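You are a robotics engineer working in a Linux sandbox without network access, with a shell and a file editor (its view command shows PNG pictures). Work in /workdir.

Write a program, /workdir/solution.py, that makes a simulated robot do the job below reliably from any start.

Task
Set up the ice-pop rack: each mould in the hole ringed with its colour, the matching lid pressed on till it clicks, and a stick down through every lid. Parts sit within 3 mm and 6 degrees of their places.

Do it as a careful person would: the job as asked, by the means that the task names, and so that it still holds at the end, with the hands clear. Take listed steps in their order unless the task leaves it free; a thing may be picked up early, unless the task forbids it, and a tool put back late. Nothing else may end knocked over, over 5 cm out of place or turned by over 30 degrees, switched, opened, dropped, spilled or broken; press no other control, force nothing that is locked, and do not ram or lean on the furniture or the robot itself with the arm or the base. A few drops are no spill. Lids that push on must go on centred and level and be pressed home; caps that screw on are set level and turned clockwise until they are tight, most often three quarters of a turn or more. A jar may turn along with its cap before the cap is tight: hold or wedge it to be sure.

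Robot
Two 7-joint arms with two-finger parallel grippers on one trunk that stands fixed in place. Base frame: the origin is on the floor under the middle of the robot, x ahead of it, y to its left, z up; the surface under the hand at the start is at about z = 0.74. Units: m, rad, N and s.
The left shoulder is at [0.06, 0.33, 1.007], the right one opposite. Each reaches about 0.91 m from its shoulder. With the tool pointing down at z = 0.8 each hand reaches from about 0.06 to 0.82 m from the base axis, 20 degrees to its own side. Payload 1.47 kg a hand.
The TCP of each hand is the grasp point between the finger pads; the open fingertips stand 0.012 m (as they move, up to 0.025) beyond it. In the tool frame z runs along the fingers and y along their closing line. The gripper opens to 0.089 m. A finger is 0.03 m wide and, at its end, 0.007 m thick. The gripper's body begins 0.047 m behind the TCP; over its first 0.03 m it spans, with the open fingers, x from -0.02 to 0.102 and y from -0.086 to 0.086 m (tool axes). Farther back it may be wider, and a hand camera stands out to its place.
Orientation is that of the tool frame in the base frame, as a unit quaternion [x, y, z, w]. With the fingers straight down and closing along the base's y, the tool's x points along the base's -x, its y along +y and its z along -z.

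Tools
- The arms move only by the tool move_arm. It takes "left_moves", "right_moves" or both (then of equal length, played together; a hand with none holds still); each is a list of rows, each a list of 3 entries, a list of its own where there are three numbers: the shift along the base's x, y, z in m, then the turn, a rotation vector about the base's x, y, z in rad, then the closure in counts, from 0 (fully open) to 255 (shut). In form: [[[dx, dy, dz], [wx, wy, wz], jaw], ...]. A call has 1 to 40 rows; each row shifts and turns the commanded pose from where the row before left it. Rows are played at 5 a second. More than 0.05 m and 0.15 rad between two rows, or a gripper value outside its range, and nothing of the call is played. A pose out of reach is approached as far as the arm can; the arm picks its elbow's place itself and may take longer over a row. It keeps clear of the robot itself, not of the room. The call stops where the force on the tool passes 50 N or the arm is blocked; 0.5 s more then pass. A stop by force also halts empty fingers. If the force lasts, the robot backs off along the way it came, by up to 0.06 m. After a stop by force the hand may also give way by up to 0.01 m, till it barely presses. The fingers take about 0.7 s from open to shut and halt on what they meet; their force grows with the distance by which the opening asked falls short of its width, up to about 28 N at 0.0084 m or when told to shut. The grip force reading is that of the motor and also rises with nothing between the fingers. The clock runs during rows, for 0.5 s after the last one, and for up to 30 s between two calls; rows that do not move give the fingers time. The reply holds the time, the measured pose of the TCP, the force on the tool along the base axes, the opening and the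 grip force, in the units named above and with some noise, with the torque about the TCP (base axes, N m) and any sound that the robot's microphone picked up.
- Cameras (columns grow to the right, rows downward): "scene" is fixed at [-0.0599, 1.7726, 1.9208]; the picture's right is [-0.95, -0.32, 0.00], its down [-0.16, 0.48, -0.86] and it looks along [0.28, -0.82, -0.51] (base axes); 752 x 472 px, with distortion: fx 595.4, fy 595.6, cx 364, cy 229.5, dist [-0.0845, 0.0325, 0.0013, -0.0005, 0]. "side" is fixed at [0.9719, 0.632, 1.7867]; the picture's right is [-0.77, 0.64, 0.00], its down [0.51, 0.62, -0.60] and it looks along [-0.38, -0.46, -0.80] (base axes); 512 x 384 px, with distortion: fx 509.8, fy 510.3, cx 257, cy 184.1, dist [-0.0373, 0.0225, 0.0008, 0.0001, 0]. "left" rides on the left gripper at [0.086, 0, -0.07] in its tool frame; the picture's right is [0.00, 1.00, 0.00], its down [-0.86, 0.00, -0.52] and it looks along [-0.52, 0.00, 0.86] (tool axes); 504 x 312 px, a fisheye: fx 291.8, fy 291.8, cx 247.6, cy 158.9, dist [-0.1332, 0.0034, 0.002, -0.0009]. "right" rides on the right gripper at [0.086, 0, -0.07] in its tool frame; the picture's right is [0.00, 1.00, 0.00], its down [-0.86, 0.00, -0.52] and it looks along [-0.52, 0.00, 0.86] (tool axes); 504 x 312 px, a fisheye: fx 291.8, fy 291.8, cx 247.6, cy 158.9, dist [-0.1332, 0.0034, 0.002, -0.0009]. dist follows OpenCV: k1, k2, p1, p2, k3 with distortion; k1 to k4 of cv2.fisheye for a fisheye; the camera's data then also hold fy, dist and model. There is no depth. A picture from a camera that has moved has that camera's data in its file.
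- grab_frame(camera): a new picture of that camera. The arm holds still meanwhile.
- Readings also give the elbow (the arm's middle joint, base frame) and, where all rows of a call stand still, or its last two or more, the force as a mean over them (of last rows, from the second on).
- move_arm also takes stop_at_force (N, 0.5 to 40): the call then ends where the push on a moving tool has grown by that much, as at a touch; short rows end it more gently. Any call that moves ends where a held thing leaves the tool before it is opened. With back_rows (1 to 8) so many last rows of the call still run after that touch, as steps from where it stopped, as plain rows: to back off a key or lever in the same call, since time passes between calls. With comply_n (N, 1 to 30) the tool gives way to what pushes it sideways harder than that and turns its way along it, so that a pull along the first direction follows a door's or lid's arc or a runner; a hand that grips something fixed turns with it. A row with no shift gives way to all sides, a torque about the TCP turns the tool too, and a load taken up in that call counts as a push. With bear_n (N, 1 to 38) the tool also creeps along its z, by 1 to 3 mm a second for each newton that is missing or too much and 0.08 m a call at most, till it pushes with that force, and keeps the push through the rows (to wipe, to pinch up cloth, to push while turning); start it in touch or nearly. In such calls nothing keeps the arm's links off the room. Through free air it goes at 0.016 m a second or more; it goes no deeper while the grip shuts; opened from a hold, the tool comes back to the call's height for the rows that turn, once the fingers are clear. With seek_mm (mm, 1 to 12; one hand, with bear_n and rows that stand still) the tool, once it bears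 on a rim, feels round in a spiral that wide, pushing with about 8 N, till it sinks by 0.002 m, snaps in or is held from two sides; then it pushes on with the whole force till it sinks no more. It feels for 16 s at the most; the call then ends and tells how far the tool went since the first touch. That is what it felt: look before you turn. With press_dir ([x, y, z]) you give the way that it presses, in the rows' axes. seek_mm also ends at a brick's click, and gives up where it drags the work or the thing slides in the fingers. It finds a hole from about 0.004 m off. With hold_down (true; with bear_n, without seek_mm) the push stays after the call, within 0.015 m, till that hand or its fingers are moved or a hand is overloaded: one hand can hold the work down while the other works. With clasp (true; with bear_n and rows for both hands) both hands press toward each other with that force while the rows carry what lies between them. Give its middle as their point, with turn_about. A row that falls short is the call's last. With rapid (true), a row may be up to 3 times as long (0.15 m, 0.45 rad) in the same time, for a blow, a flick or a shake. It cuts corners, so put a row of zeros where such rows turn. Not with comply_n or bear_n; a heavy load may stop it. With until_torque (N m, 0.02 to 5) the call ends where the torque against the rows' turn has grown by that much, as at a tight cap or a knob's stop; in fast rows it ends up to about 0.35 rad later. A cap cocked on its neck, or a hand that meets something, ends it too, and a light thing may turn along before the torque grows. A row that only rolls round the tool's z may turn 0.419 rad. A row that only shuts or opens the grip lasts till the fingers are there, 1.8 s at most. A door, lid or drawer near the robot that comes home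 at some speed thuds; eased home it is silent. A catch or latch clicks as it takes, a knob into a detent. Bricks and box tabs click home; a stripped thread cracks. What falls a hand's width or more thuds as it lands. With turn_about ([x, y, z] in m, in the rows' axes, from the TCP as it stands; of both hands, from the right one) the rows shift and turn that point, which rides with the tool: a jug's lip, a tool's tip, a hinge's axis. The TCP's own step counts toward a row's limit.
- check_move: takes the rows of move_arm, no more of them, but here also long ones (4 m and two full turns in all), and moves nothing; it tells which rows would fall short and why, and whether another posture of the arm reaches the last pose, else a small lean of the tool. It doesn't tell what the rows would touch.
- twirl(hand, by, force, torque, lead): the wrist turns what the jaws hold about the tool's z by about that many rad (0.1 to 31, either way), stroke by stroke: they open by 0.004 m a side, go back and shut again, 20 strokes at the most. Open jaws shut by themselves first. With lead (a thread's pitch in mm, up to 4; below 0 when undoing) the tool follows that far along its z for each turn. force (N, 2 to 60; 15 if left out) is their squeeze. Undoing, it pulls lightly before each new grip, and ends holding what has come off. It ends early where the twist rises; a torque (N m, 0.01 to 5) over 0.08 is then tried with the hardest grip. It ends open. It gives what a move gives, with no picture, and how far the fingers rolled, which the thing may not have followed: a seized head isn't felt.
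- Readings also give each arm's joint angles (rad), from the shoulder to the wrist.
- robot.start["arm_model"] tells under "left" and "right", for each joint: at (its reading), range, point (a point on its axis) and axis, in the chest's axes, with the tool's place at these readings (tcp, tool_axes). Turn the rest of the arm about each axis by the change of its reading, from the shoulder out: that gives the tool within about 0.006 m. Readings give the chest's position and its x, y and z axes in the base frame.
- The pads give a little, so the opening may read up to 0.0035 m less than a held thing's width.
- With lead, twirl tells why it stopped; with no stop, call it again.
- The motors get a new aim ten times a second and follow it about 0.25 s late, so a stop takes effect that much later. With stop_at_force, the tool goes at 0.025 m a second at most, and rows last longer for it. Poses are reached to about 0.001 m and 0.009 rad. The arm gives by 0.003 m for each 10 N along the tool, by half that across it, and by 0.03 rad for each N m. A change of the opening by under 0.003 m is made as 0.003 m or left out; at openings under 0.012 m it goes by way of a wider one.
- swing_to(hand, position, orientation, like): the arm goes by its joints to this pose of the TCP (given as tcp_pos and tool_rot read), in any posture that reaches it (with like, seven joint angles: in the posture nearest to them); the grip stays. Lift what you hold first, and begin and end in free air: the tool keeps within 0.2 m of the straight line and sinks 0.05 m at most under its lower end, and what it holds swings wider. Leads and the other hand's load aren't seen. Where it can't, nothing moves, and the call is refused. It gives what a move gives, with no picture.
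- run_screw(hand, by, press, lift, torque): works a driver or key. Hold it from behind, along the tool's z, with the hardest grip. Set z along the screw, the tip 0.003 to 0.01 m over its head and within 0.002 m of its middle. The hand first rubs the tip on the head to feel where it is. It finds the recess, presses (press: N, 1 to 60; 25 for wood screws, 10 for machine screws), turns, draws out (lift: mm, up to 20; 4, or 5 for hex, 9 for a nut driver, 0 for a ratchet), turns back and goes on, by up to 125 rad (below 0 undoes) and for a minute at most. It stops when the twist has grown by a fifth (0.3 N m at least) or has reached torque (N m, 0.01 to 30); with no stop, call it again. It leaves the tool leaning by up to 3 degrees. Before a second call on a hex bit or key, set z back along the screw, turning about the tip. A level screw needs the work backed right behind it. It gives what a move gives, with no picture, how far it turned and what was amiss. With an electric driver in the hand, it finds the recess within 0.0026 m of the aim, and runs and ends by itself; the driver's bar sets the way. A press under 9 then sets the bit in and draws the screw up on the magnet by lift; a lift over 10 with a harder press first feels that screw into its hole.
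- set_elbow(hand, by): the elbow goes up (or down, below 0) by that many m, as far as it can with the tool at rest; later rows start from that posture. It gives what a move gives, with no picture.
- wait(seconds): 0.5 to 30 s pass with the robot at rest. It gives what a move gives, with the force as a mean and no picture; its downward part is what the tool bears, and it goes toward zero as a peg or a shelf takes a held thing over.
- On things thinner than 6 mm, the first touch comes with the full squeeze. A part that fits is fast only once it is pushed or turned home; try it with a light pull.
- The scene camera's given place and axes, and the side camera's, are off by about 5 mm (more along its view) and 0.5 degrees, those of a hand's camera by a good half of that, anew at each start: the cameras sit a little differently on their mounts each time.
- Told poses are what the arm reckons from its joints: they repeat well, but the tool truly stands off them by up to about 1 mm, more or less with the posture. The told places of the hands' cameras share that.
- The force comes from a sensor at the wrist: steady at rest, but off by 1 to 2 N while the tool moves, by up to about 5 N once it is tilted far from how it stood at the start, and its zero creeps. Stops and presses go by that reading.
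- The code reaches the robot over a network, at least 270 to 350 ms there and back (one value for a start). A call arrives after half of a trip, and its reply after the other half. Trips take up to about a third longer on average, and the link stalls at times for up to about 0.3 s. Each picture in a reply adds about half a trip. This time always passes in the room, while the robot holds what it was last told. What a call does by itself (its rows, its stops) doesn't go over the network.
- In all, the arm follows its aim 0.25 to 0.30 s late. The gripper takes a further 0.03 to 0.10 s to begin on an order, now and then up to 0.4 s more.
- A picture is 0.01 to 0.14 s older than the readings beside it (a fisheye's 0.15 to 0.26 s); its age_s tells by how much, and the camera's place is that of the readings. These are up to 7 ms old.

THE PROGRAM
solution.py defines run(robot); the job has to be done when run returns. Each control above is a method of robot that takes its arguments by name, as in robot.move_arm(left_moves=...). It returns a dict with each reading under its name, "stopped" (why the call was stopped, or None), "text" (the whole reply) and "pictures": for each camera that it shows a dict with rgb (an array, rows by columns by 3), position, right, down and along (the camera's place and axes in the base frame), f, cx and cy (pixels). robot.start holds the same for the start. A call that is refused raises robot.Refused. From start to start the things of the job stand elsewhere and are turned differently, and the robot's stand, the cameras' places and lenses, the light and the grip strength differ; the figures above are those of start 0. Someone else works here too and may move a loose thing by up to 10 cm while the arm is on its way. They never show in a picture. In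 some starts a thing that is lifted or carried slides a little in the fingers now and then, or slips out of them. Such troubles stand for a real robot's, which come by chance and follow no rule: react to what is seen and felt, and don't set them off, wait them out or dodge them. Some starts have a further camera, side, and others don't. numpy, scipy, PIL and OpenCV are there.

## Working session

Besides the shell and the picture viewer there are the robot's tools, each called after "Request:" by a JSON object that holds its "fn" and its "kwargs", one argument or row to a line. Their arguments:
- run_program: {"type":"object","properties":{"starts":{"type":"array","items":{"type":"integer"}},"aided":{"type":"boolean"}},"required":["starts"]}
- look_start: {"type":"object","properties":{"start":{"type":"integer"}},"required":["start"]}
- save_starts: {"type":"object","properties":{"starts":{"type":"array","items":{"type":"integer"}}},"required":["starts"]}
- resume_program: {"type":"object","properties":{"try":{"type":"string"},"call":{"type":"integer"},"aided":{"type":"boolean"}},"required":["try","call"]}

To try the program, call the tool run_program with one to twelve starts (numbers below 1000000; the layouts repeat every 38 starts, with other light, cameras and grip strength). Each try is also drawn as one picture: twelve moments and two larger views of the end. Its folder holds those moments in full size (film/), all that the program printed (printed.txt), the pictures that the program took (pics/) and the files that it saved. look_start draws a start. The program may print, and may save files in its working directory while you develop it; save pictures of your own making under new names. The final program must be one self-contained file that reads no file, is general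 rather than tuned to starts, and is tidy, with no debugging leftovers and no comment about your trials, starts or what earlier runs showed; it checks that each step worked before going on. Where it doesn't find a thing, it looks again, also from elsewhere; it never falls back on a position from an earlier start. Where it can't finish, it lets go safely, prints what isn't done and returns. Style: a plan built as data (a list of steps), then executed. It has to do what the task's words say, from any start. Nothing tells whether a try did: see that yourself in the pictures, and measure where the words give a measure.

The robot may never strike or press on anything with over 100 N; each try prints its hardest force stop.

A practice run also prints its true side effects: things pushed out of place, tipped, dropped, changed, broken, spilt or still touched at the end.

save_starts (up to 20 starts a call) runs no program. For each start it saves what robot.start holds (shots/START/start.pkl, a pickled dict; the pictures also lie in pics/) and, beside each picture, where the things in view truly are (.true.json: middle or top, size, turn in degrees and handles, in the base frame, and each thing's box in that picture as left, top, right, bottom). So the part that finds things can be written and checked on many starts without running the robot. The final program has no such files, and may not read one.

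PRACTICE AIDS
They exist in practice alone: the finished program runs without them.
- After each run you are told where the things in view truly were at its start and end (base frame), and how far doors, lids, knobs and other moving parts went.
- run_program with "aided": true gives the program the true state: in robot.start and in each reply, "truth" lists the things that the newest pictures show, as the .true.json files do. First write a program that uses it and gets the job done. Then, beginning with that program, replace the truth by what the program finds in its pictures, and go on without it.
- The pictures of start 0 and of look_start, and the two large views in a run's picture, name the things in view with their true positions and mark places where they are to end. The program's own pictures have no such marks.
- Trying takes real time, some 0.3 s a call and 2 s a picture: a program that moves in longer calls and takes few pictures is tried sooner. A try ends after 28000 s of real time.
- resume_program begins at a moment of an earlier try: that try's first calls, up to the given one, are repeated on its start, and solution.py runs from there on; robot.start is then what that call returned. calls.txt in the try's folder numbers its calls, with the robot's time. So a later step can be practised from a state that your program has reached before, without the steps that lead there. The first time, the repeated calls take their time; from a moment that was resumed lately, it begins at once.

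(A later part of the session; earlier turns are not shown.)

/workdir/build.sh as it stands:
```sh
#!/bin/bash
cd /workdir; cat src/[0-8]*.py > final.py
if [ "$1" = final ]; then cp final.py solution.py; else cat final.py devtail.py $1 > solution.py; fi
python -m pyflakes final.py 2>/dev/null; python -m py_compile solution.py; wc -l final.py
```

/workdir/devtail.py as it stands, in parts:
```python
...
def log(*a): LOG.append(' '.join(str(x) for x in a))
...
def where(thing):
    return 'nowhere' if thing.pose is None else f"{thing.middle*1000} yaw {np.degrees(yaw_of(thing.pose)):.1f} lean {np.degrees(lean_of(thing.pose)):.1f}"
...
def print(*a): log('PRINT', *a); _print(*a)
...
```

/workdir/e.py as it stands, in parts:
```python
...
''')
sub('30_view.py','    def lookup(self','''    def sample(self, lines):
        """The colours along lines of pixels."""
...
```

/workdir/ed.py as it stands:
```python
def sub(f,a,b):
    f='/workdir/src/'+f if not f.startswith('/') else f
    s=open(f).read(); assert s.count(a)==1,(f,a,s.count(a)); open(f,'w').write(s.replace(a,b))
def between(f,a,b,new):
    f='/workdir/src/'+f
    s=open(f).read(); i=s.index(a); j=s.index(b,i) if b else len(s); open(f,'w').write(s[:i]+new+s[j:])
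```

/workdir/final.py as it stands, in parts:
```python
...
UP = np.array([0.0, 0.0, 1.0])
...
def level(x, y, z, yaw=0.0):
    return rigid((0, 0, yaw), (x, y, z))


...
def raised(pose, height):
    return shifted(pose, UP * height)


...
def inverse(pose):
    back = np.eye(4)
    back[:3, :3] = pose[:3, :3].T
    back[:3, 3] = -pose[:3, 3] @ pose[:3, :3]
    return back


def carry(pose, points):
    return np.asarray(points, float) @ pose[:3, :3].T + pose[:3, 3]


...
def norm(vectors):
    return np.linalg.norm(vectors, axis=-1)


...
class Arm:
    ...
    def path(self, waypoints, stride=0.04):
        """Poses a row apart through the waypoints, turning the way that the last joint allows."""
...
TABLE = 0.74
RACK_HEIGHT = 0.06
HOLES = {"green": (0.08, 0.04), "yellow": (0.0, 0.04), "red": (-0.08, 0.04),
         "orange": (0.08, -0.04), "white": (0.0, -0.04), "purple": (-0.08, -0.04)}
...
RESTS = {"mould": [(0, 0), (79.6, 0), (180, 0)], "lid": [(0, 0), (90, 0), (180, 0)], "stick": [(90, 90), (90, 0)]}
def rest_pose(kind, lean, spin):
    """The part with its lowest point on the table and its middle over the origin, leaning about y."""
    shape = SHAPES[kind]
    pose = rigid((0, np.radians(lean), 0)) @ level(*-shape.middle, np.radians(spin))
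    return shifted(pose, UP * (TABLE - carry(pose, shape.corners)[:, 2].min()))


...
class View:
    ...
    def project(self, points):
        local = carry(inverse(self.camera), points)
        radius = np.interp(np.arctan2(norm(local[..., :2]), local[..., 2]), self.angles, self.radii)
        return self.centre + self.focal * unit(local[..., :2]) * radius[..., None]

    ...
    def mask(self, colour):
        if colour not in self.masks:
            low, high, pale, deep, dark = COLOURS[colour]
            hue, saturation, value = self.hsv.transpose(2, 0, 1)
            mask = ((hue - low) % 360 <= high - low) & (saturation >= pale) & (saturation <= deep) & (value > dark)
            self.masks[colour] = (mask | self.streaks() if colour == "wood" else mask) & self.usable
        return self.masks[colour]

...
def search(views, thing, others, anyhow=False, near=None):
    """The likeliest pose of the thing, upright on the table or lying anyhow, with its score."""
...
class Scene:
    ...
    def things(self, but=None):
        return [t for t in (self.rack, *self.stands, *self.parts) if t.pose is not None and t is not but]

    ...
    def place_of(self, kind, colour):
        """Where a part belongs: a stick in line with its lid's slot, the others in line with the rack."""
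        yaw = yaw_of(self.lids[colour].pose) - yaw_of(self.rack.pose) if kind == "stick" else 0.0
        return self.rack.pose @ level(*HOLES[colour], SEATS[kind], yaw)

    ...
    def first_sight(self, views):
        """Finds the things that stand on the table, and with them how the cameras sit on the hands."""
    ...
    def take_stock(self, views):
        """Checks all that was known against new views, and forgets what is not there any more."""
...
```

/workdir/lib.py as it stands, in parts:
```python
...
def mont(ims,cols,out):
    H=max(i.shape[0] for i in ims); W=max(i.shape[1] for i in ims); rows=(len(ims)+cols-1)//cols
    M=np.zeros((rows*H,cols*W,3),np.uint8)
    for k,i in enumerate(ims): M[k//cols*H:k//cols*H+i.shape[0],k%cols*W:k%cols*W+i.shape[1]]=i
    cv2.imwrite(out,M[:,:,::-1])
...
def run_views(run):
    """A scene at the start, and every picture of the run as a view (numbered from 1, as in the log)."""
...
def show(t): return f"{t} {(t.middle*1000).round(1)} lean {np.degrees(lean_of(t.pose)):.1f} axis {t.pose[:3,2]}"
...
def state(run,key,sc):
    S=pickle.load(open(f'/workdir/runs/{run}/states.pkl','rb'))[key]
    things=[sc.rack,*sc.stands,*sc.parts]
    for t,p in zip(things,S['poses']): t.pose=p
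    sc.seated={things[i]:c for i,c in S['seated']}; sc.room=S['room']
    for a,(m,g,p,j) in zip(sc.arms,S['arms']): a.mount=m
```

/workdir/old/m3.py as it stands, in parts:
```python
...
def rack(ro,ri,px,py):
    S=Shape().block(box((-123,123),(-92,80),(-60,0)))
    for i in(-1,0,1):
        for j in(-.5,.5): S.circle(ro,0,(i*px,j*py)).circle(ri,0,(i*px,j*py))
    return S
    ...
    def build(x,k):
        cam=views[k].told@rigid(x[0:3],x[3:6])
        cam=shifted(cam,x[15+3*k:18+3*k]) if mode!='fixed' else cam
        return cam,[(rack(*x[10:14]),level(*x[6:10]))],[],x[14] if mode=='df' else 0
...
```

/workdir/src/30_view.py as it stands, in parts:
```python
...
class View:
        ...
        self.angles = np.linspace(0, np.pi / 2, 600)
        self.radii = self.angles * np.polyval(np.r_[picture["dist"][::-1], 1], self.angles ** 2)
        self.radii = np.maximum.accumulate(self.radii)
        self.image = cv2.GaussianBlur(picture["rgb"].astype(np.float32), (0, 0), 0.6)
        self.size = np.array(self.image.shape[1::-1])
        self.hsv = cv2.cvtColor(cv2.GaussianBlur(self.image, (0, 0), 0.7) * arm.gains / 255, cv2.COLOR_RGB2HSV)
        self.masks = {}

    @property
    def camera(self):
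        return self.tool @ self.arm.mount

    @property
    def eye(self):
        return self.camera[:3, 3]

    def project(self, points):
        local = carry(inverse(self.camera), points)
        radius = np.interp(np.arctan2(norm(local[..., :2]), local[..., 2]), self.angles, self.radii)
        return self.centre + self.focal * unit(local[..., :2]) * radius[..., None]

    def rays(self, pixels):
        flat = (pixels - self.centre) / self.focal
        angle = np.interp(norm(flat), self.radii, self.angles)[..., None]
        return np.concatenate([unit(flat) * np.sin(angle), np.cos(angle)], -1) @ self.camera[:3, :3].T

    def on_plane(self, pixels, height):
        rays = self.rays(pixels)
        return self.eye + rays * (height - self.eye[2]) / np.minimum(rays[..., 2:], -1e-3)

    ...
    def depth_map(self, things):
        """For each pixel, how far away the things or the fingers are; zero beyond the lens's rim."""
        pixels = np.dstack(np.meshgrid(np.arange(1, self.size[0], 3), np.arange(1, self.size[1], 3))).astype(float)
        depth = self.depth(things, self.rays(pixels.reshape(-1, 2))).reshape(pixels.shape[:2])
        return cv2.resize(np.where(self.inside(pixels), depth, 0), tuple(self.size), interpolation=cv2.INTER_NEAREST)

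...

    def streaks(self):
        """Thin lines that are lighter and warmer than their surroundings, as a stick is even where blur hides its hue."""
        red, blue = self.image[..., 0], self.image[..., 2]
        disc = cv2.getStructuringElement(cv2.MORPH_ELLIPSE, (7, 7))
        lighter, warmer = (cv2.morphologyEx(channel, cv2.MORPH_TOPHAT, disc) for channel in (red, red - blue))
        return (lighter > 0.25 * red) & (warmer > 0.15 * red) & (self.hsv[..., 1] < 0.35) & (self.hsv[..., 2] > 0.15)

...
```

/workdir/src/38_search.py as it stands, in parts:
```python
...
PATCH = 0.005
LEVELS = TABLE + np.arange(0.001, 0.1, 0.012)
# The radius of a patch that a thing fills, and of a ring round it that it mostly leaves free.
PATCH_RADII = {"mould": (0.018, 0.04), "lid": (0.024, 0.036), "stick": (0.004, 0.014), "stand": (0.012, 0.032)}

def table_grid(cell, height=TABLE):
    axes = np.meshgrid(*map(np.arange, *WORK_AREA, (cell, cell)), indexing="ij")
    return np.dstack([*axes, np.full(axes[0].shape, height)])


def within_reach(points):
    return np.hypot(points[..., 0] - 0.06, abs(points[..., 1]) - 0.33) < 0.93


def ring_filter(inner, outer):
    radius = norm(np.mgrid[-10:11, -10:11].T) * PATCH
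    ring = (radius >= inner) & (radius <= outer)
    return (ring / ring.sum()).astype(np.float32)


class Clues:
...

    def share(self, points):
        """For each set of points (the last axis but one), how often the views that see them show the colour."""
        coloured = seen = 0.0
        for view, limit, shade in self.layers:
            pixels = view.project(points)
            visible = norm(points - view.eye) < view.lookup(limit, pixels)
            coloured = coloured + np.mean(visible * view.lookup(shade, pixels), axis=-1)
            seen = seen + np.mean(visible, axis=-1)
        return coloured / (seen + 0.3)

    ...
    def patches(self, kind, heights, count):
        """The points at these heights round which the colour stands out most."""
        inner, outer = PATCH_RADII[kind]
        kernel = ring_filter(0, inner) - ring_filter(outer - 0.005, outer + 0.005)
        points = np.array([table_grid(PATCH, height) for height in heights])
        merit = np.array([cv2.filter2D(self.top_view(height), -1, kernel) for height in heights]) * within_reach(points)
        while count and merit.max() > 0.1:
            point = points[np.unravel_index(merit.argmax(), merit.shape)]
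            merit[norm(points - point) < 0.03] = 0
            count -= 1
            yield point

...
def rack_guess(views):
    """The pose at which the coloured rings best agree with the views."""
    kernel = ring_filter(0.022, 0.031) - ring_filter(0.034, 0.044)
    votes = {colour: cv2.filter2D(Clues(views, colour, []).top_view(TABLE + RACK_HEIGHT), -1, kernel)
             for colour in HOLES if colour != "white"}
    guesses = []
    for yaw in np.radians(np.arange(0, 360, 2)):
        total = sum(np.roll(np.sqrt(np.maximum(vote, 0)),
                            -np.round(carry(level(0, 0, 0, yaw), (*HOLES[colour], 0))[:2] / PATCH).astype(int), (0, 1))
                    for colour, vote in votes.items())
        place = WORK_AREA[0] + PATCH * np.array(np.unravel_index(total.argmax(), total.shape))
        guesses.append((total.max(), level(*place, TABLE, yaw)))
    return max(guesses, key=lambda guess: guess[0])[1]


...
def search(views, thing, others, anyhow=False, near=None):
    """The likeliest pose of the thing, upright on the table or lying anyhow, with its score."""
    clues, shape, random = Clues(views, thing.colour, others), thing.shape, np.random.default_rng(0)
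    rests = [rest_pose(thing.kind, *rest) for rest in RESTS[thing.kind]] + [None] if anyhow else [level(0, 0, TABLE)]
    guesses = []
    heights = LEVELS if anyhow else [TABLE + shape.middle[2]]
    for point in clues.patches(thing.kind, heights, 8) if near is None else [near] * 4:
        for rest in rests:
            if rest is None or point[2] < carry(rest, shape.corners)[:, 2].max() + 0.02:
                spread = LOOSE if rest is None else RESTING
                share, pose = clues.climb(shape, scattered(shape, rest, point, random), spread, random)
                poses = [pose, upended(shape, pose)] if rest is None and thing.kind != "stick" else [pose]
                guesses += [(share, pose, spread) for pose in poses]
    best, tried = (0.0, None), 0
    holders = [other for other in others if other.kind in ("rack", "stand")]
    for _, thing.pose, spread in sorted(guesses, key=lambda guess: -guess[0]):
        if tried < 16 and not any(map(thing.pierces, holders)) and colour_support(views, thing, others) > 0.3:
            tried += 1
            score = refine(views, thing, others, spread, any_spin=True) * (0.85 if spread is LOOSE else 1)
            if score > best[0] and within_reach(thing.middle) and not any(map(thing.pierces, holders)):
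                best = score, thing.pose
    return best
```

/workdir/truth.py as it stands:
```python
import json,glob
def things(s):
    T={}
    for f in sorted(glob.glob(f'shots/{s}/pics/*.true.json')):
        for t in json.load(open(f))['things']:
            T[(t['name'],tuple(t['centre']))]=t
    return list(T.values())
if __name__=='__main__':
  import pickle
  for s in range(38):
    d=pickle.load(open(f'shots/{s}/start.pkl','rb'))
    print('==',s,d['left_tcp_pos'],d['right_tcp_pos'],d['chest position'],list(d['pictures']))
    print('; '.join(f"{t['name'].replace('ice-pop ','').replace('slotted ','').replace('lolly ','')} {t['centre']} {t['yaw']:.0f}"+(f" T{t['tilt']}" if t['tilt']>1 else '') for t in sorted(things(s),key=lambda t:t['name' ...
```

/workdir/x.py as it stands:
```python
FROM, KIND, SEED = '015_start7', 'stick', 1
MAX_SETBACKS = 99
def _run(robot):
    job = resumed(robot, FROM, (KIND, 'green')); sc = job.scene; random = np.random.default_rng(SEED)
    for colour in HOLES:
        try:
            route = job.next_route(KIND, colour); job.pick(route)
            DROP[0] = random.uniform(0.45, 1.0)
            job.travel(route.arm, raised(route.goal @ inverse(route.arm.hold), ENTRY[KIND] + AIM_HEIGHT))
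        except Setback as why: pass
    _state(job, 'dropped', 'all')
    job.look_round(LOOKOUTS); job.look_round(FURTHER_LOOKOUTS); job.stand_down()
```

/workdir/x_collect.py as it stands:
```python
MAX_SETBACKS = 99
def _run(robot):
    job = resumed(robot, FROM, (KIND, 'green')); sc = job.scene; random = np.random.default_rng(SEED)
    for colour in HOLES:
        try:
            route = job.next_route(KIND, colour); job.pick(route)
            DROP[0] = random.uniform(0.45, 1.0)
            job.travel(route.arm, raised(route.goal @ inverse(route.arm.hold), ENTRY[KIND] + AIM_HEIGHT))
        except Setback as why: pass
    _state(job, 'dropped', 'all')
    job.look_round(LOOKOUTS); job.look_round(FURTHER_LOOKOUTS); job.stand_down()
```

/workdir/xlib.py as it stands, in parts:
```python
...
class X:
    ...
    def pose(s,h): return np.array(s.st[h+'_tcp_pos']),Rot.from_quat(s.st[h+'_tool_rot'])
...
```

View /workdir/v/a.png

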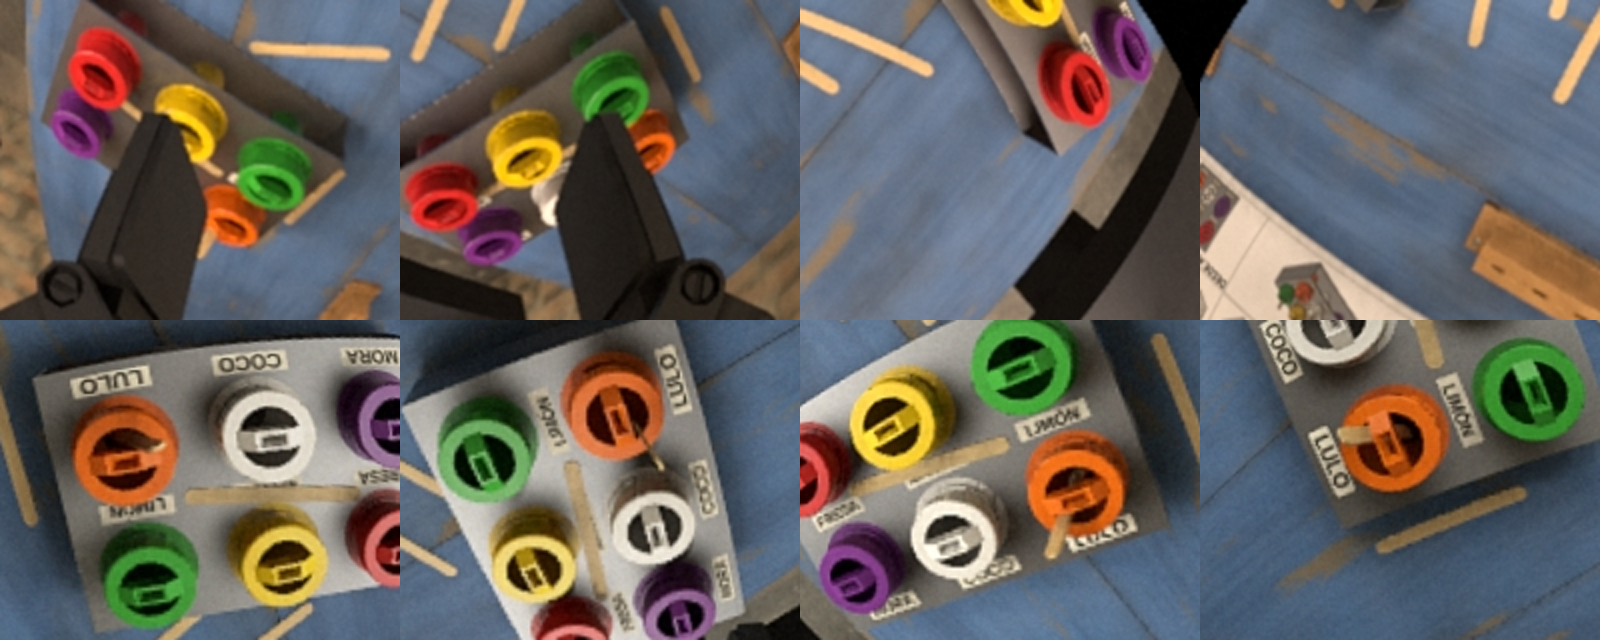

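```bash
cd /workdir; cat > mk.sh <<'E'
#!/bin/bash
# mk.sh tailfile FROM KIND SEED
cd /workdir; printf "FROM, KIND, SEED = '$2', '$3', $4\n" > x.py; cat $1 >> x.py; ./build.sh x.py
E
chmod +x mk.sh; ./mk.sh x_collect.py 015_start7 stick 2
```

```text
1734 final.py
```

Request:
{"fn": "resume_program", "kwargs": {
  "try": "015_start7",
  "call": 292,
  "aided": true
}}

```text
start 7: the program ran to its end; ended at 903 s after 93 calls; force stops 0; side effects: none; picture: runs/017_start7/film.png
truly, at the start (base frame, m): ice-pop rack middle [0.463, -0.128, 0.77], turned -14.0 degrees; red ice-pop mould middle [0.595, -0.296, 0.777], turned -99.0 degrees; lolly stick middle [0.722, 0.173, 0.807], turned -90.0 degrees; yellow ice-pop mould middle [0.472, 0.083, 0.777], turned -179.0 degrees; lolly stick middle [0.722, 0.139, 0.807], turned -90.0 degrees; green ice-pop mould middle [0.678, -0.241, 0.777], turned -104.0 degrees; lolly stick middle [0.722, 0.105, 0.807], turned -90.0 degrees; purple ice-pop mould middle [0.686, 0.007, 0.777], turned 60.0 degrees; lolly stick middle [0.722, -0.363, 0.807], turned -90.0 degrees; white ice-pop mould middle [0.512, -0.361, 0.777], turned -156.0 degrees; lolly stick middle [0.722, -0.397, 0.807], turned -90.0 degrees; orange ice-pop mould middle [0.774, 0.076, 0.777], turned -107.0 degrees; lolly stick middle [0.722, -0.431, 0.807], turned -90.0 degrees; red slotted lid middle [0.63, 0.122, 0.749], turned 23.0 degrees; yellow slotted lid middle [0.811, -0.434, 0.749], turned -58.0 degrees; green slotted lid middle [0.744, -0.103, 0.749], turned -161.0 degrees
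truly, at the end (base frame, m): ice-pop rack middle [0.463, -0.128, 0.77], turned -14.0 degrees; red ice-pop mould middle [0.397, -0.064, 0.787], turned -53.0 degrees; lolly stick middle [0.579, 0.031, 0.741], turned -65.0 degrees; yellow ice-pop mould middle [0.473, -0.083, 0.787], turned 170.0 degrees; lolly stick middle [0.607, -0.01, 0.742], turned -142.0 degrees; green ice-pop mould middle [0.552, -0.103, 0.787], turned -84.0 degrees; lolly stick middle [0.426, -0.095, 0.802], turned 160.0 degrees; purple ice-pop mould middle [0.377, -0.142, 0.787], turned 65.0 degrees; lolly stick middle [0.502, -0.209, 0.801], turned -166.0 degrees; white ice-pop mould middle [0.455, -0.161, 0.787], turned -125.0 degrees; lolly stick middle [0.613, -0.259, 0.741], turned 41.0 degrees; orange ice-pop mould middle [0.532, -0.18, 0.787], turned -142.0 degrees; lolly stick middle [0.39, -0.114, 0.801], turned -112.0 degrees; red slotted lid middle [0.397, -0.064, 0.825], turned -13.0 degrees; yellow slotted lid middle [0.473, -0.083, 0.825], turned -11.0 degrees; green slotted lid middle [0.552, -0.103, 0.825], turned 166.0 degrees
```

```bash
cd /workdir; ./mk.sh x_collect.py 015_start7 lid 1
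```

```text
1734 final.py
```

Request:
{"fn": "resume_program", "kwargs": {
  "try": "015_start7",
  "call": 154,
  "aided": true
}}

```text
start 7: the program ran to its end; ended at 609 s after 100 calls; force stops 0; side effects: none; picture: runs/018_start7/film.png
truly, at the start (base frame, m): ice-pop rack middle [0.463, -0.128, 0.77], turned -14.0 degrees; red ice-pop mould middle [0.595, -0.296, 0.777], turned -99.0 degrees; lolly stick middle [0.722, 0.173, 0.807], turned -90.0 degrees; yellow ice-pop mould middle [0.472, 0.083, 0.777], turned -179.0 degrees; lolly stick middle [0.722, 0.139, 0.807], turned -90.0 degrees; green ice-pop mould middle [0.678, -0.241, 0.777], turned -104.0 degrees; lolly stick middle [0.722, 0.105, 0.807], turned -90.0 degrees; purple ice-pop mould middle [0.686, 0.007, 0.777], turned 60.0 degrees; lolly stick middle [0.722, -0.363, 0.807], turned -90.0 degrees; white ice-pop mould middle [0.512, -0.361, 0.777], turned -156.0 degrees; lolly stick middle [0.722, -0.397, 0.807], turned -90.0 degrees; orange ice-pop mould middle [0.774, 0.076, 0.777], turned -107.0 degrees; lolly stick middle [0.722, -0.431, 0.807], turned -90.0 degrees; red slotted lid middle [0.63, 0.122, 0.749], turned 23.0 degrees; yellow slotted lid middle [0.811, -0.434, 0.749], turned -58.0 degrees; green slotted lid middle [0.744, -0.103, 0.749], turned -161.0 degrees
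truly, at the end (base frame, m): ice-pop rack middle [0.463, -0.128, 0.77], turned -14.0 degrees; red ice-pop mould middle [0.397, -0.063, 0.787], turned -68.0 degrees; lolly stick middle [0.722, 0.173, 0.807], turned -90.0 degrees; yellow ice-pop mould middle [0.474, -0.085, 0.787], turned 162.0 degrees; lolly stick middle [0.722, 0.139, 0.807], turned -90.0 degrees; green ice-pop mould middle [0.552, -0.103, 0.787], turned -85.0 degrees; lolly stick middle [0.722, 0.105, 0.807], turned -90.0 degrees; purple ice-pop mould middle [0.377, -0.141, 0.787], turned 64.0 degrees; lolly stick middle [0.722, -0.363, 0.807], turned -90.0 degrees; white ice-pop mould middle [0.455, -0.161, 0.787], turned -123.0 degrees; lolly stick middle [0.722, -0.397, 0.807], turned -90.0 degrees; orange ice-pop mould middle [0.532, -0.181, 0.787], turned -142.0 degrees; lolly stick middle [0.721, -0.431, 0.807], turned -90.0 degrees; red slotted lid middle [0.42, -0.044, 0.823], turned -16.0 degrees; yellow slotted lid middle [0.819, -0.437, 0.749], turned -55.0 degrees; green slotted lid middle [0.649, -0.104, 0.749], turned -153.0 degrees
```

```bash
cd /workdir; ./mk.sh x_collect.py 015_start7 mould 1
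```

```text
1734 final.py
```

Request:
{"fn": "resume_program", "kwargs": {
  "try": "015_start7",
  "call": 18,
  "aided": true
}}

```text
start 7: the program ran to its end; ended at 266 s after 97 calls; force stops 0; side effects: none; picture: runs/019_start7/film.png
truly, at the start (base frame, m): ice-pop rack middle [0.463, -0.128, 0.77], turned -14.0 degrees; red ice-pop mould middle [0.595, -0.296, 0.777], turned -99.0 degrees; lolly stick middle [0.722, 0.173, 0.807], turned -90.0 degrees; yellow ice-pop mould middle [0.472, 0.083, 0.777], turned -179.0 degrees; lolly stick middle [0.722, 0.139, 0.807], turned -90.0 degrees; green ice-pop mould middle [0.678, -0.241, 0.777], turned -104.0 degrees; lolly stick middle [0.722, 0.105, 0.807], turned -90.0 degrees; purple ice-pop mould middle [0.686, 0.007, 0.777], turned 60.0 degrees; lolly stick middle [0.722, -0.363, 0.807], turned -90.0 degrees; white ice-pop mould middle [0.512, -0.361, 0.777], turned -156.0 degrees; lolly stick middle [0.722, -0.397, 0.807], turned -90.0 degrees; orange ice-pop mould middle [0.774, 0.076, 0.777], turned -107.0 degrees; lolly stick middle [0.722, -0.431, 0.807], turned -90.0 degrees; red slotted lid middle [0.63, 0.122, 0.749], turned 23.0 degrees; yellow slotted lid middle [0.811, -0.434, 0.749], turned -58.0 degrees; green slotted lid middle [0.744, -0.103, 0.749], turned -161.0 degrees
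truly, at the end (base frame, m): ice-pop rack middle [0.463, -0.128, 0.77], turned -14.0 degrees; red ice-pop mould middle [0.544, -0.261, 0.765], turned -9.0 degrees; lolly stick middle [0.722, 0.173, 0.807], turned -90.0 degrees; yellow ice-pop mould middle [0.473, -0.1, 0.819], turned 178.0 degrees; lolly stick middle [0.722, 0.139, 0.807], turned -90.0 degrees; green ice-pop mould middle [0.661, -0.176, 0.763], turned -96.0 degrees; lolly stick middle [0.722, 0.105, 0.807], turned -90.0 degrees; purple ice-pop mould middle [0.598, 0.028, 0.777], turned 65.0 degrees; lolly stick middle [0.722, -0.363, 0.807], turned -90.0 degrees; white ice-pop mould middle [0.283, -0.469, 0.761], turned -82.0 degrees; lolly stick middle [0.722, -0.397, 0.807], turned -90.0 degrees; orange ice-pop mould middle [0.523, -0.192, 0.819], turned -91.0 degrees; lolly stick middle [0.722, -0.431, 0.807], turned -90.0 degrees; red slotted lid middle [0.63, 0.122, 0.749], turned 23.0 degrees; yellow slotted lid middle [0.811, -0.434, 0.749], turned -58.0 degrees; green slotted lid middle [0.744, -0.103, 0.749], turned -161.0 degrees
```

```bash
cd /workdir; cat > t21.py <<'E'
from lib import *
ims=[]
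for run in sys.argv[1:]:
    sc,first,views=run_views(run)
    state(run,('dropped','all'),sc)
    best=sorted(views[-16:],key=lambda v:norm(v.project(sc.rack.middle)-v.centre))[:3]
    ims+=[v.rgb for v in best]
    print(run,[l.strip() for l in open(f'runs/{run}/log.txt') if 'FORCED' in l])
    T={}
    for v in views[-16:]:
        for t in v.truth or []:
            if t['tilt']>3 or 'lid' in t['name']: T[tuple(t['centre'])]=t
    for t in T.values(): print('  ',t['name'],t['centre'],t['yaw'],t['tilt'],t['foot_top_z'])
mont(ims,3,'v/a.png')
E
python t21.py 017_start7 018_start7 019_start7
```

```text
017_start7 ['FORCED DROP at row 9 of 18', 'FORCED DROP at row 10 of 19', 'FORCED DROP at row 16 of 20', 'FORCED DROP at row 8 of 19', 'FORCED DROP at row 12 of 18', 'FORCED DROP at row 14 of 19']
   lolly stick [0.579, 0.031, 0.741] -65.0 90 [0.74, 0.742]
   lolly stick [0.607, -0.01, 0.742] -142.0 89 [0.74, 0.744]
   lolly stick [0.426, -0.095, 0.802] 160.0 91 [0.8, 0.805]
   lolly stick [0.502, -0.209, 0.801] -166.0 90 [0.8, 0.802]
   lolly stick [0.613, -0.259, 0.741] 41.0 90 [0.74, 0.742]
   lolly stick [0.39, -0.114, 0.801] -112.0 90 [0.8, 0.802]
   red slotted lid [0.397, -0.064, 0.825] -13.0 0 [0.815, 0.834]
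   yellow slotted lid [0.473, -0.083, 0.825] -11.0 0 [0.815, 0.834]
   green slotted lid [0.552, -0.103, 0.825] 166.0 0 [0.815, 0.834]
018_start7 ['FORCED DROP at row 8 of 13', 'FORCED DROP at row 13 of 16', 'FORCED DROP at row 7 of 16', 'FORCED DROP at row 19 of 22', 'FORCED DROP at row 9 of 18']
   red slotted lid [0.42, -0.044, 0.823] -16.0 34 [0.794, 0.851]
   yellow slotted lid [0.819, -0.437, 0.749] -55.0 0 [0.74, 0.759]
   green slotted lid [0.649, -0.104, 0.749] -153.0 0 [0.74, 0.759]
019_start7 ['FORCED DROP at row 7 of 12', 'FORCED DROP at row 9 of 12', 'FORCED DROP at row 6 of 14', 'FORCED DROP at row 11 of 14', 'FORCED DROP at row 6 of 13']
   red ice-pop mould [0.544, -0.261, 0.765] -9.0 85 [0.733, 0.797]
   yellow ice-pop mould [0.473, -0.1, 0.819] 178.0 69 [0.782, 0.856]
   green ice-pop mould [0.661, -0.176, 0.763] -96.0 80 [0.722, 0.805]
   white ice-pop mould [0.283, -0.469, 0.761] -82.0 84 [0.726, 0.795]
   orange ice-pop mould [0.523, -0.192, 0.819] -91.0 45 [0.769, 0.869]
   red slotted lid [0.63, 0.122, 0.749] 23.0 0 [0.74, 0.759]
   yellow slotted lid [0.811, -0.434, 0.749] -58.0 0 [0.74, 0.759]
   green slotted lid [0.744, -0.103, 0.749] -161.0 0 [0.74, 0.759]
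```

View /workdir/v/a.png

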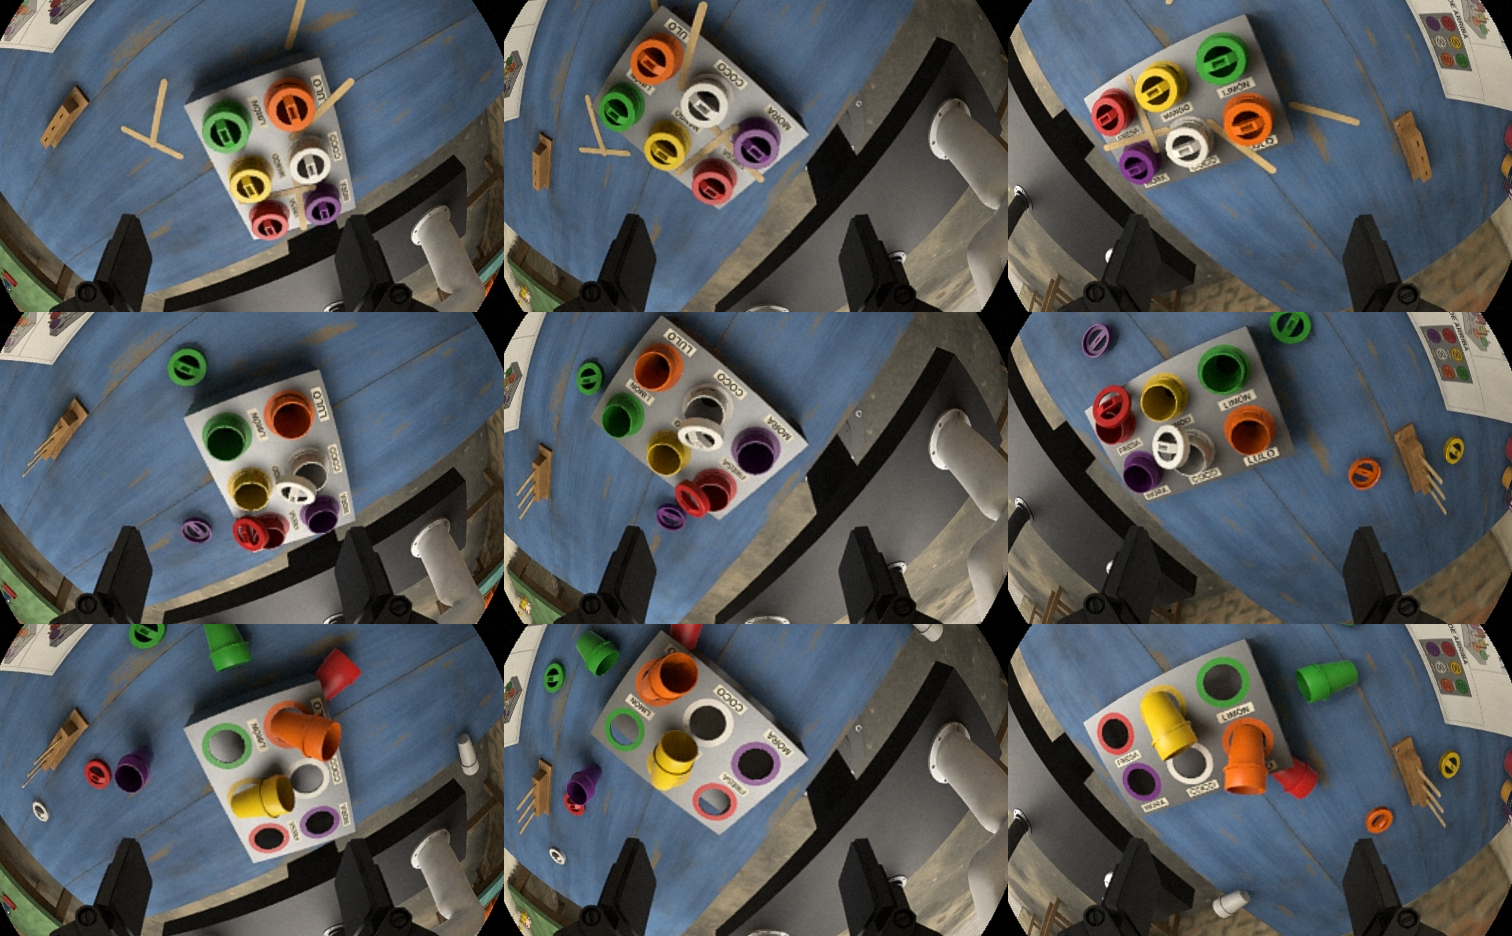

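```bash
cd /workdir; cat > t22.py <<'E'
from lib import *
# offline: find dropped parts from the eight lookout views
def truths(views):
    T={}
    for v in views:
        for t in v.truth or []: T[(t['name'],tuple(np.round(t['centre'],2)))]=t
    return list(T.values())
def err(part,T):
    c=[t for t in T if t['name'].endswith(part.kind) and (part.kind=='stick' or t['name'].startswith(part.colour))]
    if not c: return ''
    t=min(c,key=lambda t:norm(part.middle-t['centre'])); return f"err {((part.middle-t['centre'])*1000).round(1)} truetilt {t['tilt']}"
def dataset(name):
    run,*r=name.split(':'); sc,first,views=run_views(run)
    if not r: state(run,('dropped','all'),sc); return sc,views[-16:-8],views
    lo=int(r[0]); V=views[lo:lo+8]
    if os.path.exists(f'runs/{run}/states.pkl'): state(run,('stick','white'),sc)
    else: sc.first_sight(first+views[1:9])
    for c in HOLES:
        for k,d in (('mould',sc.moulds),('lid',sc.lids)):
            if d[c] not in sc.seated: d[c].pose=sc.place_of(k,c); sc.seated[d[c]]=c
    T=truths(V)
    for s in sc.sticks: s.pose=None; sc.seated.pop(s,None)
    for s,c in zip(sc.sticks,HOLES):
        if any('stick' in t['name'] and norm(sc.place_of('stick',c)[:3,3]+0.057*UP-t['centre'])<0.004 for t in T): s.pose=sc.place_of('stick',c); sc.seated[s]=c
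    sc.take_stock(V)
    return sc,V,views
if __name__=='__main__':
  for name in sys.argv[1:]:
    sc,V,views=dataset(name); T=truths(V); print(name)
    for part in sc.parts:
        if part.pose is None:
            t=time.time(); s,part.pose=search(V,part,sc.things(part),anyhow=True)
            print('  %.2f'%s, *( (show(part),'x %.2f'%part.pose[2,0],err(part,T)) if part.pose is not None else (part,)),'%.0fs'%(time.time()-t))
    pickle.dump([p.pose for p in sc.parts],open(f'v/found_{name}.pkl','wb'))
E
(python t22.py 016_start7 018_start7 015_start6:148 015_start6:201 > o1.txt 2>&1 &) ; python t22.py 017_start7 019_start7 013_start2:127 > o2.txt 2>&1; sleep 20; cat o1.txt o2.txt
```

```text
016_start7
  0.86 wood stick [ 609.  -198.5  742.2] lean 90.1 axis [ 0.21  0.98 -0.  ] x -0.00 err [-0.  -0.5  1.2] truetilt 90 11s
  0.80 wood stick [556.5  72.7 742.7] lean 90.2 axis [-0.99 -0.11 -0.  ] x -0.00 err [-0.5  0.7  1.7] truetilt 90 10s
  0.72 wood stick [553.8 -21.5 741.2] lean 89.8 axis [-0.92 -0.38  0.  ] x 0.00 err [-0.2 -0.5  0.2] truetilt 90 7s
  0.73 wood stick [509.3  25.2 742. ] lean 90.0 axis [0.95 0.32 0.  ] x 0.00 err [0.3 0.2 1. ] truetilt 90 7s
  0.22 wood stick [ 599.  -233.   743.7] lean 90.2 axis [-0.13 -0.99 -0.  ] x -1.00 err [-10.  -35.    2.7] truetilt 90 5s
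  0.30 wood stick [ 603.5 -239.   744.5] lean 90.3 axis [-0.2  -0.98 -0.  ] x -1.00 err [ -5.5 -41.    3.5] truetilt 90 5s
018_start7
  0.84 green lid [ 648.6 -104.3  750.2] lean 0.1 axis [-0.  0.  1.] x -0.00 err [-0.4 -0.3  1.2] truetilt 0 12s
  0.53 red lid [422.  -40.9 826.8] lean 50.1 axis [0.44 0.63 0.64] x 0.02 err [2.  3.1 3.8] truetilt 34 8s
  0.81 orange lid [ 628.3 -361.5  749.5] lean 179.7 axis [-0. -0. -1.] x -0.00  10s
  0.25 white lid [264.1 323.6 760.9] lean 141.0 axis [ 0.62 -0.11 -0.78] x 0.63  8s
  0.68 purple lid [426.1  63.6 749.9] lean 179.8 axis [-0. -0. -1.] x -0.00  11s
015_start6:148
  0.19 wood stick [ 871.8 -107.   776.2] lean 120.3 axis [ 0.57 -0.65 -0.5 ] x -0.01 err [164.8 -28.  -33.8] truetilt 0 5s
015_start6:201
  0.00 wood stick 5s
017_start7
  0.83 wood stick [ 612.6 -258.6  742.1] lean 89.8 axis [-0.66  0.75  0.  ] x 0.00 err [-0.4  0.4  1.1] truetilt 90 9s
  0.71 wood stick [578.7  31.1 742.1] lean 90.0 axis [-0.91 -0.42 -0.  ] x 0.00 err [-0.3  0.1  1.1] truetilt 90 8s
  0.76 wood stick [606.3  -9.7 742.9] lean 90.0 axis [ 0.61 -0.79 -0.  ] x 0.00 err [-0.7  0.3  0.9] truetilt 89 7s
  0.70 wood stick [ 501.6 -209.3  803.4] lean 89.7 axis [ 0.24 -0.97  0.01] x -0.46 err [-0.4 -0.3  2.4] truetilt 90 5s
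  0.00 wood stick 5s
  0.00 wood stick 5s
019_start7
  0.84 green mould [ 660.4 -176.3  763.3] lean 79.7 axis [-0.95  0.25  0.18] x -0.98 err [-0.6 -0.3  0.3] truetilt 80 10s
  0.42 yellow mould [477.  -91.3 819.5] lean 144.4 axis [-0.28  0.51 -0.81] x 0.31 err [4.  8.7 0.5] truetilt 69 8s
  0.36 red mould [ 547.5 -276.4  775.4] lean 179.8 axis [ 0. -0. -1.] x -0.00 err [  3.5 -15.4  10.4] truetilt 85 8s
  0.68 orange mould [ 522.5 -192.1  820.1] lean 45.6 axis [-0.43 -0.57  0.7 ] x -0.06 err [-0.5 -0.1  1.1] truetilt 45 8s
  0.34 white mould [ 258.4 -472.9  763.8] lean 58.2 axis [0.62 0.58 0.53] x 0.51 err [-24.6  -3.9   2.8] truetilt 84 9s
  0.60 purple mould [598.7  28.1 776.6] lean 0.1 axis [-0. -0.  1.] x 0.00 err [ 0.7  0.1 -0.4] truetilt 0 9s
013_start2:127
  0.75 wood stick [ 677.1 -182.2  745.8] lean 90.0 axis [-0.1   0.99 -0.  ] x -1.00 err [ 2.1 -1.2 -4.2] truetilt 96 6s
```

```bash
cd /workdir; cat > t20.py <<'E'
from t22 import *
ims=[]
for name,colour in (('016_start7','wood'),('017_start7','wood'),('018_start7','white')):
    sc,V,views=dataset(name)
    best=sorted(V,key=lambda v:norm(v.project(sc.rack.middle)-v.centre))[:4]
    a=[];b=[]
    for v in best:
        u=v.project(sc.rack.middle+0.04*UP).round().astype(int); x0,y0=np.clip(u[0]-130,0,504-260),np.clip(u[1]-110,0,312-220)
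        im=v.rgb.copy(); m=v.mask(colour); im[m]=(255,0,255)
        ims.append(cv2.resize(im[y0:y0+220,x0:x0+260],None,fx=1.5,fy=1.5,interpolation=cv2.INTER_NEAREST))
mont(ims,4,'v/a.png')
E
python t20.py
```

```text
(no output)
```

View /workdir/v/a.png

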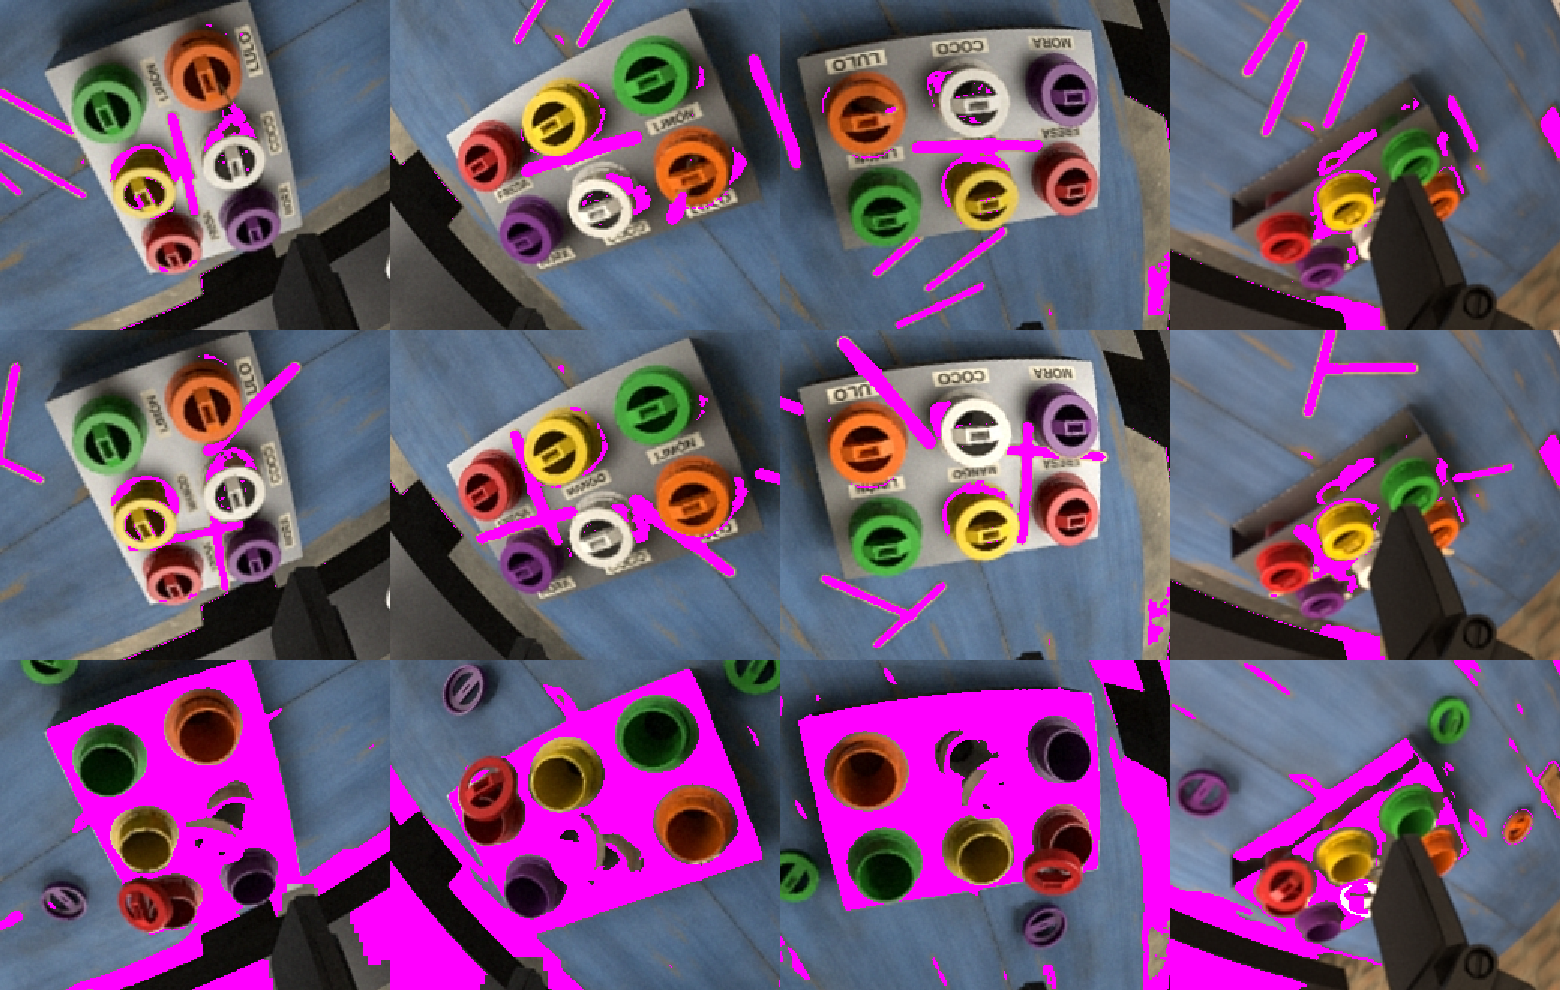

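```bash
cd /workdir; cp -r src old/src_$(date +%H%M); python - <<'E'
from ed import *
between('38_search.py','# The radius of a patch','def table_grid','')
sub('38_search.py','LEVELS = TABLE + np.arange(0.001, 0.1, 0.012)\n','LEVELS = TABLE + np.arange(0.002, 0.12, 0.01)\n\n\n')
between('38_search.py','def ring_filter','    def share(','''def patch_filter(inner, outer, length=0.0, yaw=0.0):
    """Gives the mean over the cells between two distances from a point, or from a line of that length."""
    along, across = np.moveaxis(PATCH * np.mgrid[-12:13, -12:13].T @ level(0, 0, 0, yaw)[:2, :2], -1, 0)
    distance = np.hypot(np.maximum(abs(along) - length / 2, 0), across)
    cells = np.clip((np.minimum(distance - inner, outer - distance) + PATCH / 2) / PATCH, 0, 1)
    return (cells / cells.sum()).astype(np.float32)


# For each kind: a patch that a thing fills, less a band round it that it mostly leaves free.
FILTERS = {kind: [patch_filter(0, inner) - patch_filter(outer, outer + 0.008)]
           for kind, inner, outer in (("mould", 0.018, 0.036), ("lid", 0.024, 0.032), ("stand", 0.012, 0.028))}
FILTERS["stick"] = [patch_filter(0, 0.002, length, yaw) - patch_filter(0.01, 0.014, length, yaw)
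                    for length in (0.08,) for yaw in np.radians(np.arange(0, 180, 10))]
FILTERS["stick"] += [0.6 * (patch_filter(0, 0.003) - patch_filter(0.01, 0.018))]


class Clues:
    """Where the views show a colour that none of the known things accounts for."""

    def __init__(self, views, colour, known):
        self.layers = []
        for view in views:
            mask = view.mask(colour)
            explained = np.isfinite(view.depth_map([thing for thing in known if thing.colour == colour]))
            for rack in known if colour in HOLES else ():
                if rack.kind == "rack":
                    on_top = carry(inverse(rack.pose), view.on_plane(view.pixels, TABLE + RACK_HEIGHT))
                    explained |= abs(norm(on_top[..., :2] - HOLES[colour]) - 0.0265) < 0.0045
                    if colour == "white":
                        mask = mask & ~view.no_lighter_than(mask & np.isfinite(view.depth_map([rack])))
            explained = ndimage.binary_dilation(explained, iterations=2) & mask
            limit = np.where(explained | ~view.usable, 0, np.minimum(view.depth_map(known) + 0.004, 0.75))
            self.layers.append((view, limit, cv2.GaussianBlur(mask.astype(np.float32), (0, 0), 1.0)))

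''')
between('38_search.py','        inner, outer = PATCH_RADII[kind]','        while count','''        points = np.array([table_grid(PATCH, height) for height in heights])
        merit = within_reach(points) * [np.max([cv2.filter2D(top, -1, kernel) for kernel in FILTERS[kind]], axis=0)
                                        for top in map(self.top_view, heights)]
''')
sub('38_search.py','ring_filter(0.022, 0.031) - ring_filter(0.034, 0.044)','patch_filter(0.022, 0.031) - patch_filter(0.034, 0.044)')
sub('38_search.py','''    rests = [rest_pose(thing.kind, *rest) for rest in RESTS[thing.kind]] + [None] if anyhow else [level(0, 0, TABLE)]
''','''    rests = [level(0, 0, TABLE)]
    if anyhow:
        rests = [raised(rest_pose(thing.kind, *rest), floor) for rest in RESTS[thing.kind] for floor in (0, RACK_HEIGHT)]
        rests.append(None)
''')
sub('38_search.py','''            if rest is None or point[2] < carry(rest, shape.corners)[:, 2].max() + 0.02:''','''            if rest is None or abs(carry(rest, shape.corners)[:, 2] - point[2]).min() < 0.025:''')
sub('30_view.py','''    def streaks(self):''','''    @property
    def pixels(self):
        return np.dstack(np.meshgrid(*map(np.arange, self.size))).astype(float)

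    def no_lighter_than(self, region):
        """The pixels of the region that are no lighter than it is round about."""
        total, weight = (cv2.GaussianBlur(region * np.float32(values), (0, 0), 25) for values in (self.hsv[..., 2], 1))
        return region & (self.hsv[..., 2] * weight < 1.1 * total)

    def streaks(self):''')
E
cat > t23.py <<'E'
from t22 import *
for name in sys.argv[1:]:
    sc,V,views=dataset(name); T=truths(V); print(name)
    for colour,kind in {(p.colour,p.kind) for p in sc.parts if p.pose is None}:
        t=time.time(); cl=Clues(V,colour,sc.things())
        print(' ',colour,kind,[tuple((p*1000).round().astype(int).tolist()) for p in cl.patches(kind,LEVELS,14 if kind=='stick' else 4)],'%.0fs'%(time.time()-t))
E
(python t23.py 016_start7 018_start7 015_start6:148 015_start6:201 > o1.txt 2>&1 &) ; python t23.py 017_start7 019_start7 013_start2:127 > o2.txt 2>&1; sleep 10; cat o1.txt o2.txt
```

```text
016_start7
  wood stick [(610, -190, 742), (510, 25, 742), (545, -25, 742), (570, 75, 742), (540, 70, 742), (605, -220, 742), (450, -115, 802), (480, -125, 802), (480, 15, 742), (575, -15, 742), (540, 35, 742), (615, -160, 742), (600, 75, 742), (420, -775, 792)] 3s
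018_start7
  red lid [(970, -500, 802), (425, -35, 822), (945, -475, 822), (920, -450, 842)] 3s
  green lid [(650, -105, 752), (640, -85, 772), (640, -115, 782), (855, -270, 802)] 3s
  purple lid [(425, 65, 752), (435, 55, 782), (940, -595, 842), (855, -215, 762)] 2s
  orange lid [(630, -360, 752), (625, -335, 772), (630, -390, 742), (840, -275, 772)] 3s
  white lid [(260, -385, 752), (250, 360, 742), (180, 360, 772), (835, -320, 762)] 3s
015_start6:148
  wood stick [(475, 120, 752), (570, -760, 742), (455, -760, 742), (535, -760, 742), (495, -760, 742), (500, 100, 752), (955, -565, 762), (805, 695, 752), (725, 710, 742), (600, -755, 742), (470, -810, 842), (380, -755, 752), (610, -760, 792), (845, 715, 812)] 3s
015_start6:201
  wood stick [(570, -760, 742), (455, -760, 742), (725, 710, 742), (540, -760, 742), (485, -760, 742), (470, 125, 752), (805, 695, 752), (840, 715, 812), (385, -755, 752), (750, -720, 762), (490, -805, 822), (790, -715, 772), (325, 745, 792), (895, -685, 792)] 3s
017_start7
  wood stick [(605, -250, 742), (615, -20, 742), (505, -220, 802), (595, 5, 742), (625, -275, 742), (590, 35, 742), (420, -105, 802), (495, -190, 802), (555, 20, 742), (435, -70, 802), (380, -110, 802), (510, -250, 802), (585, -225, 742), (635, -45, 742)] 3s
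019_start7
  yellow mould [(480, -110, 842), (475, -80, 802), (470, -125, 812), (855, -240, 802)] 3s
  green mould [(645, -170, 772), (685, -185, 762), (645, -175, 742), (855, -270, 802)] 3s
  purple mould [(600, 30, 802), (600, 25, 772), (595, 30, 832), (940, -600, 842)] 2s
  white mould [(710, -60, 742), (310, -465, 762), (250, -370, 742), (180, -60, 772)] 3s
  red mould [(550, -265, 792), (550, -275, 762), (970, -485, 812), (945, -465, 832)] 3s
  orange mould [(520, -200, 852), (535, -180, 802), (510, -215, 822), (530, -180, 832)] 3s
013_start2:127
  wood stick [(675, -180, 752), (470, -755, 742), (760, -710, 772), (605, -750, 752), (370, -745, 752), (525, -770, 852), (735, 710, 742), (515, -755, 742), (675, -150, 742), (835, -700, 782), (410, -750, 752), (915, -675, 802), (685, 640, 802), (825, 690, 752)] 3s
```

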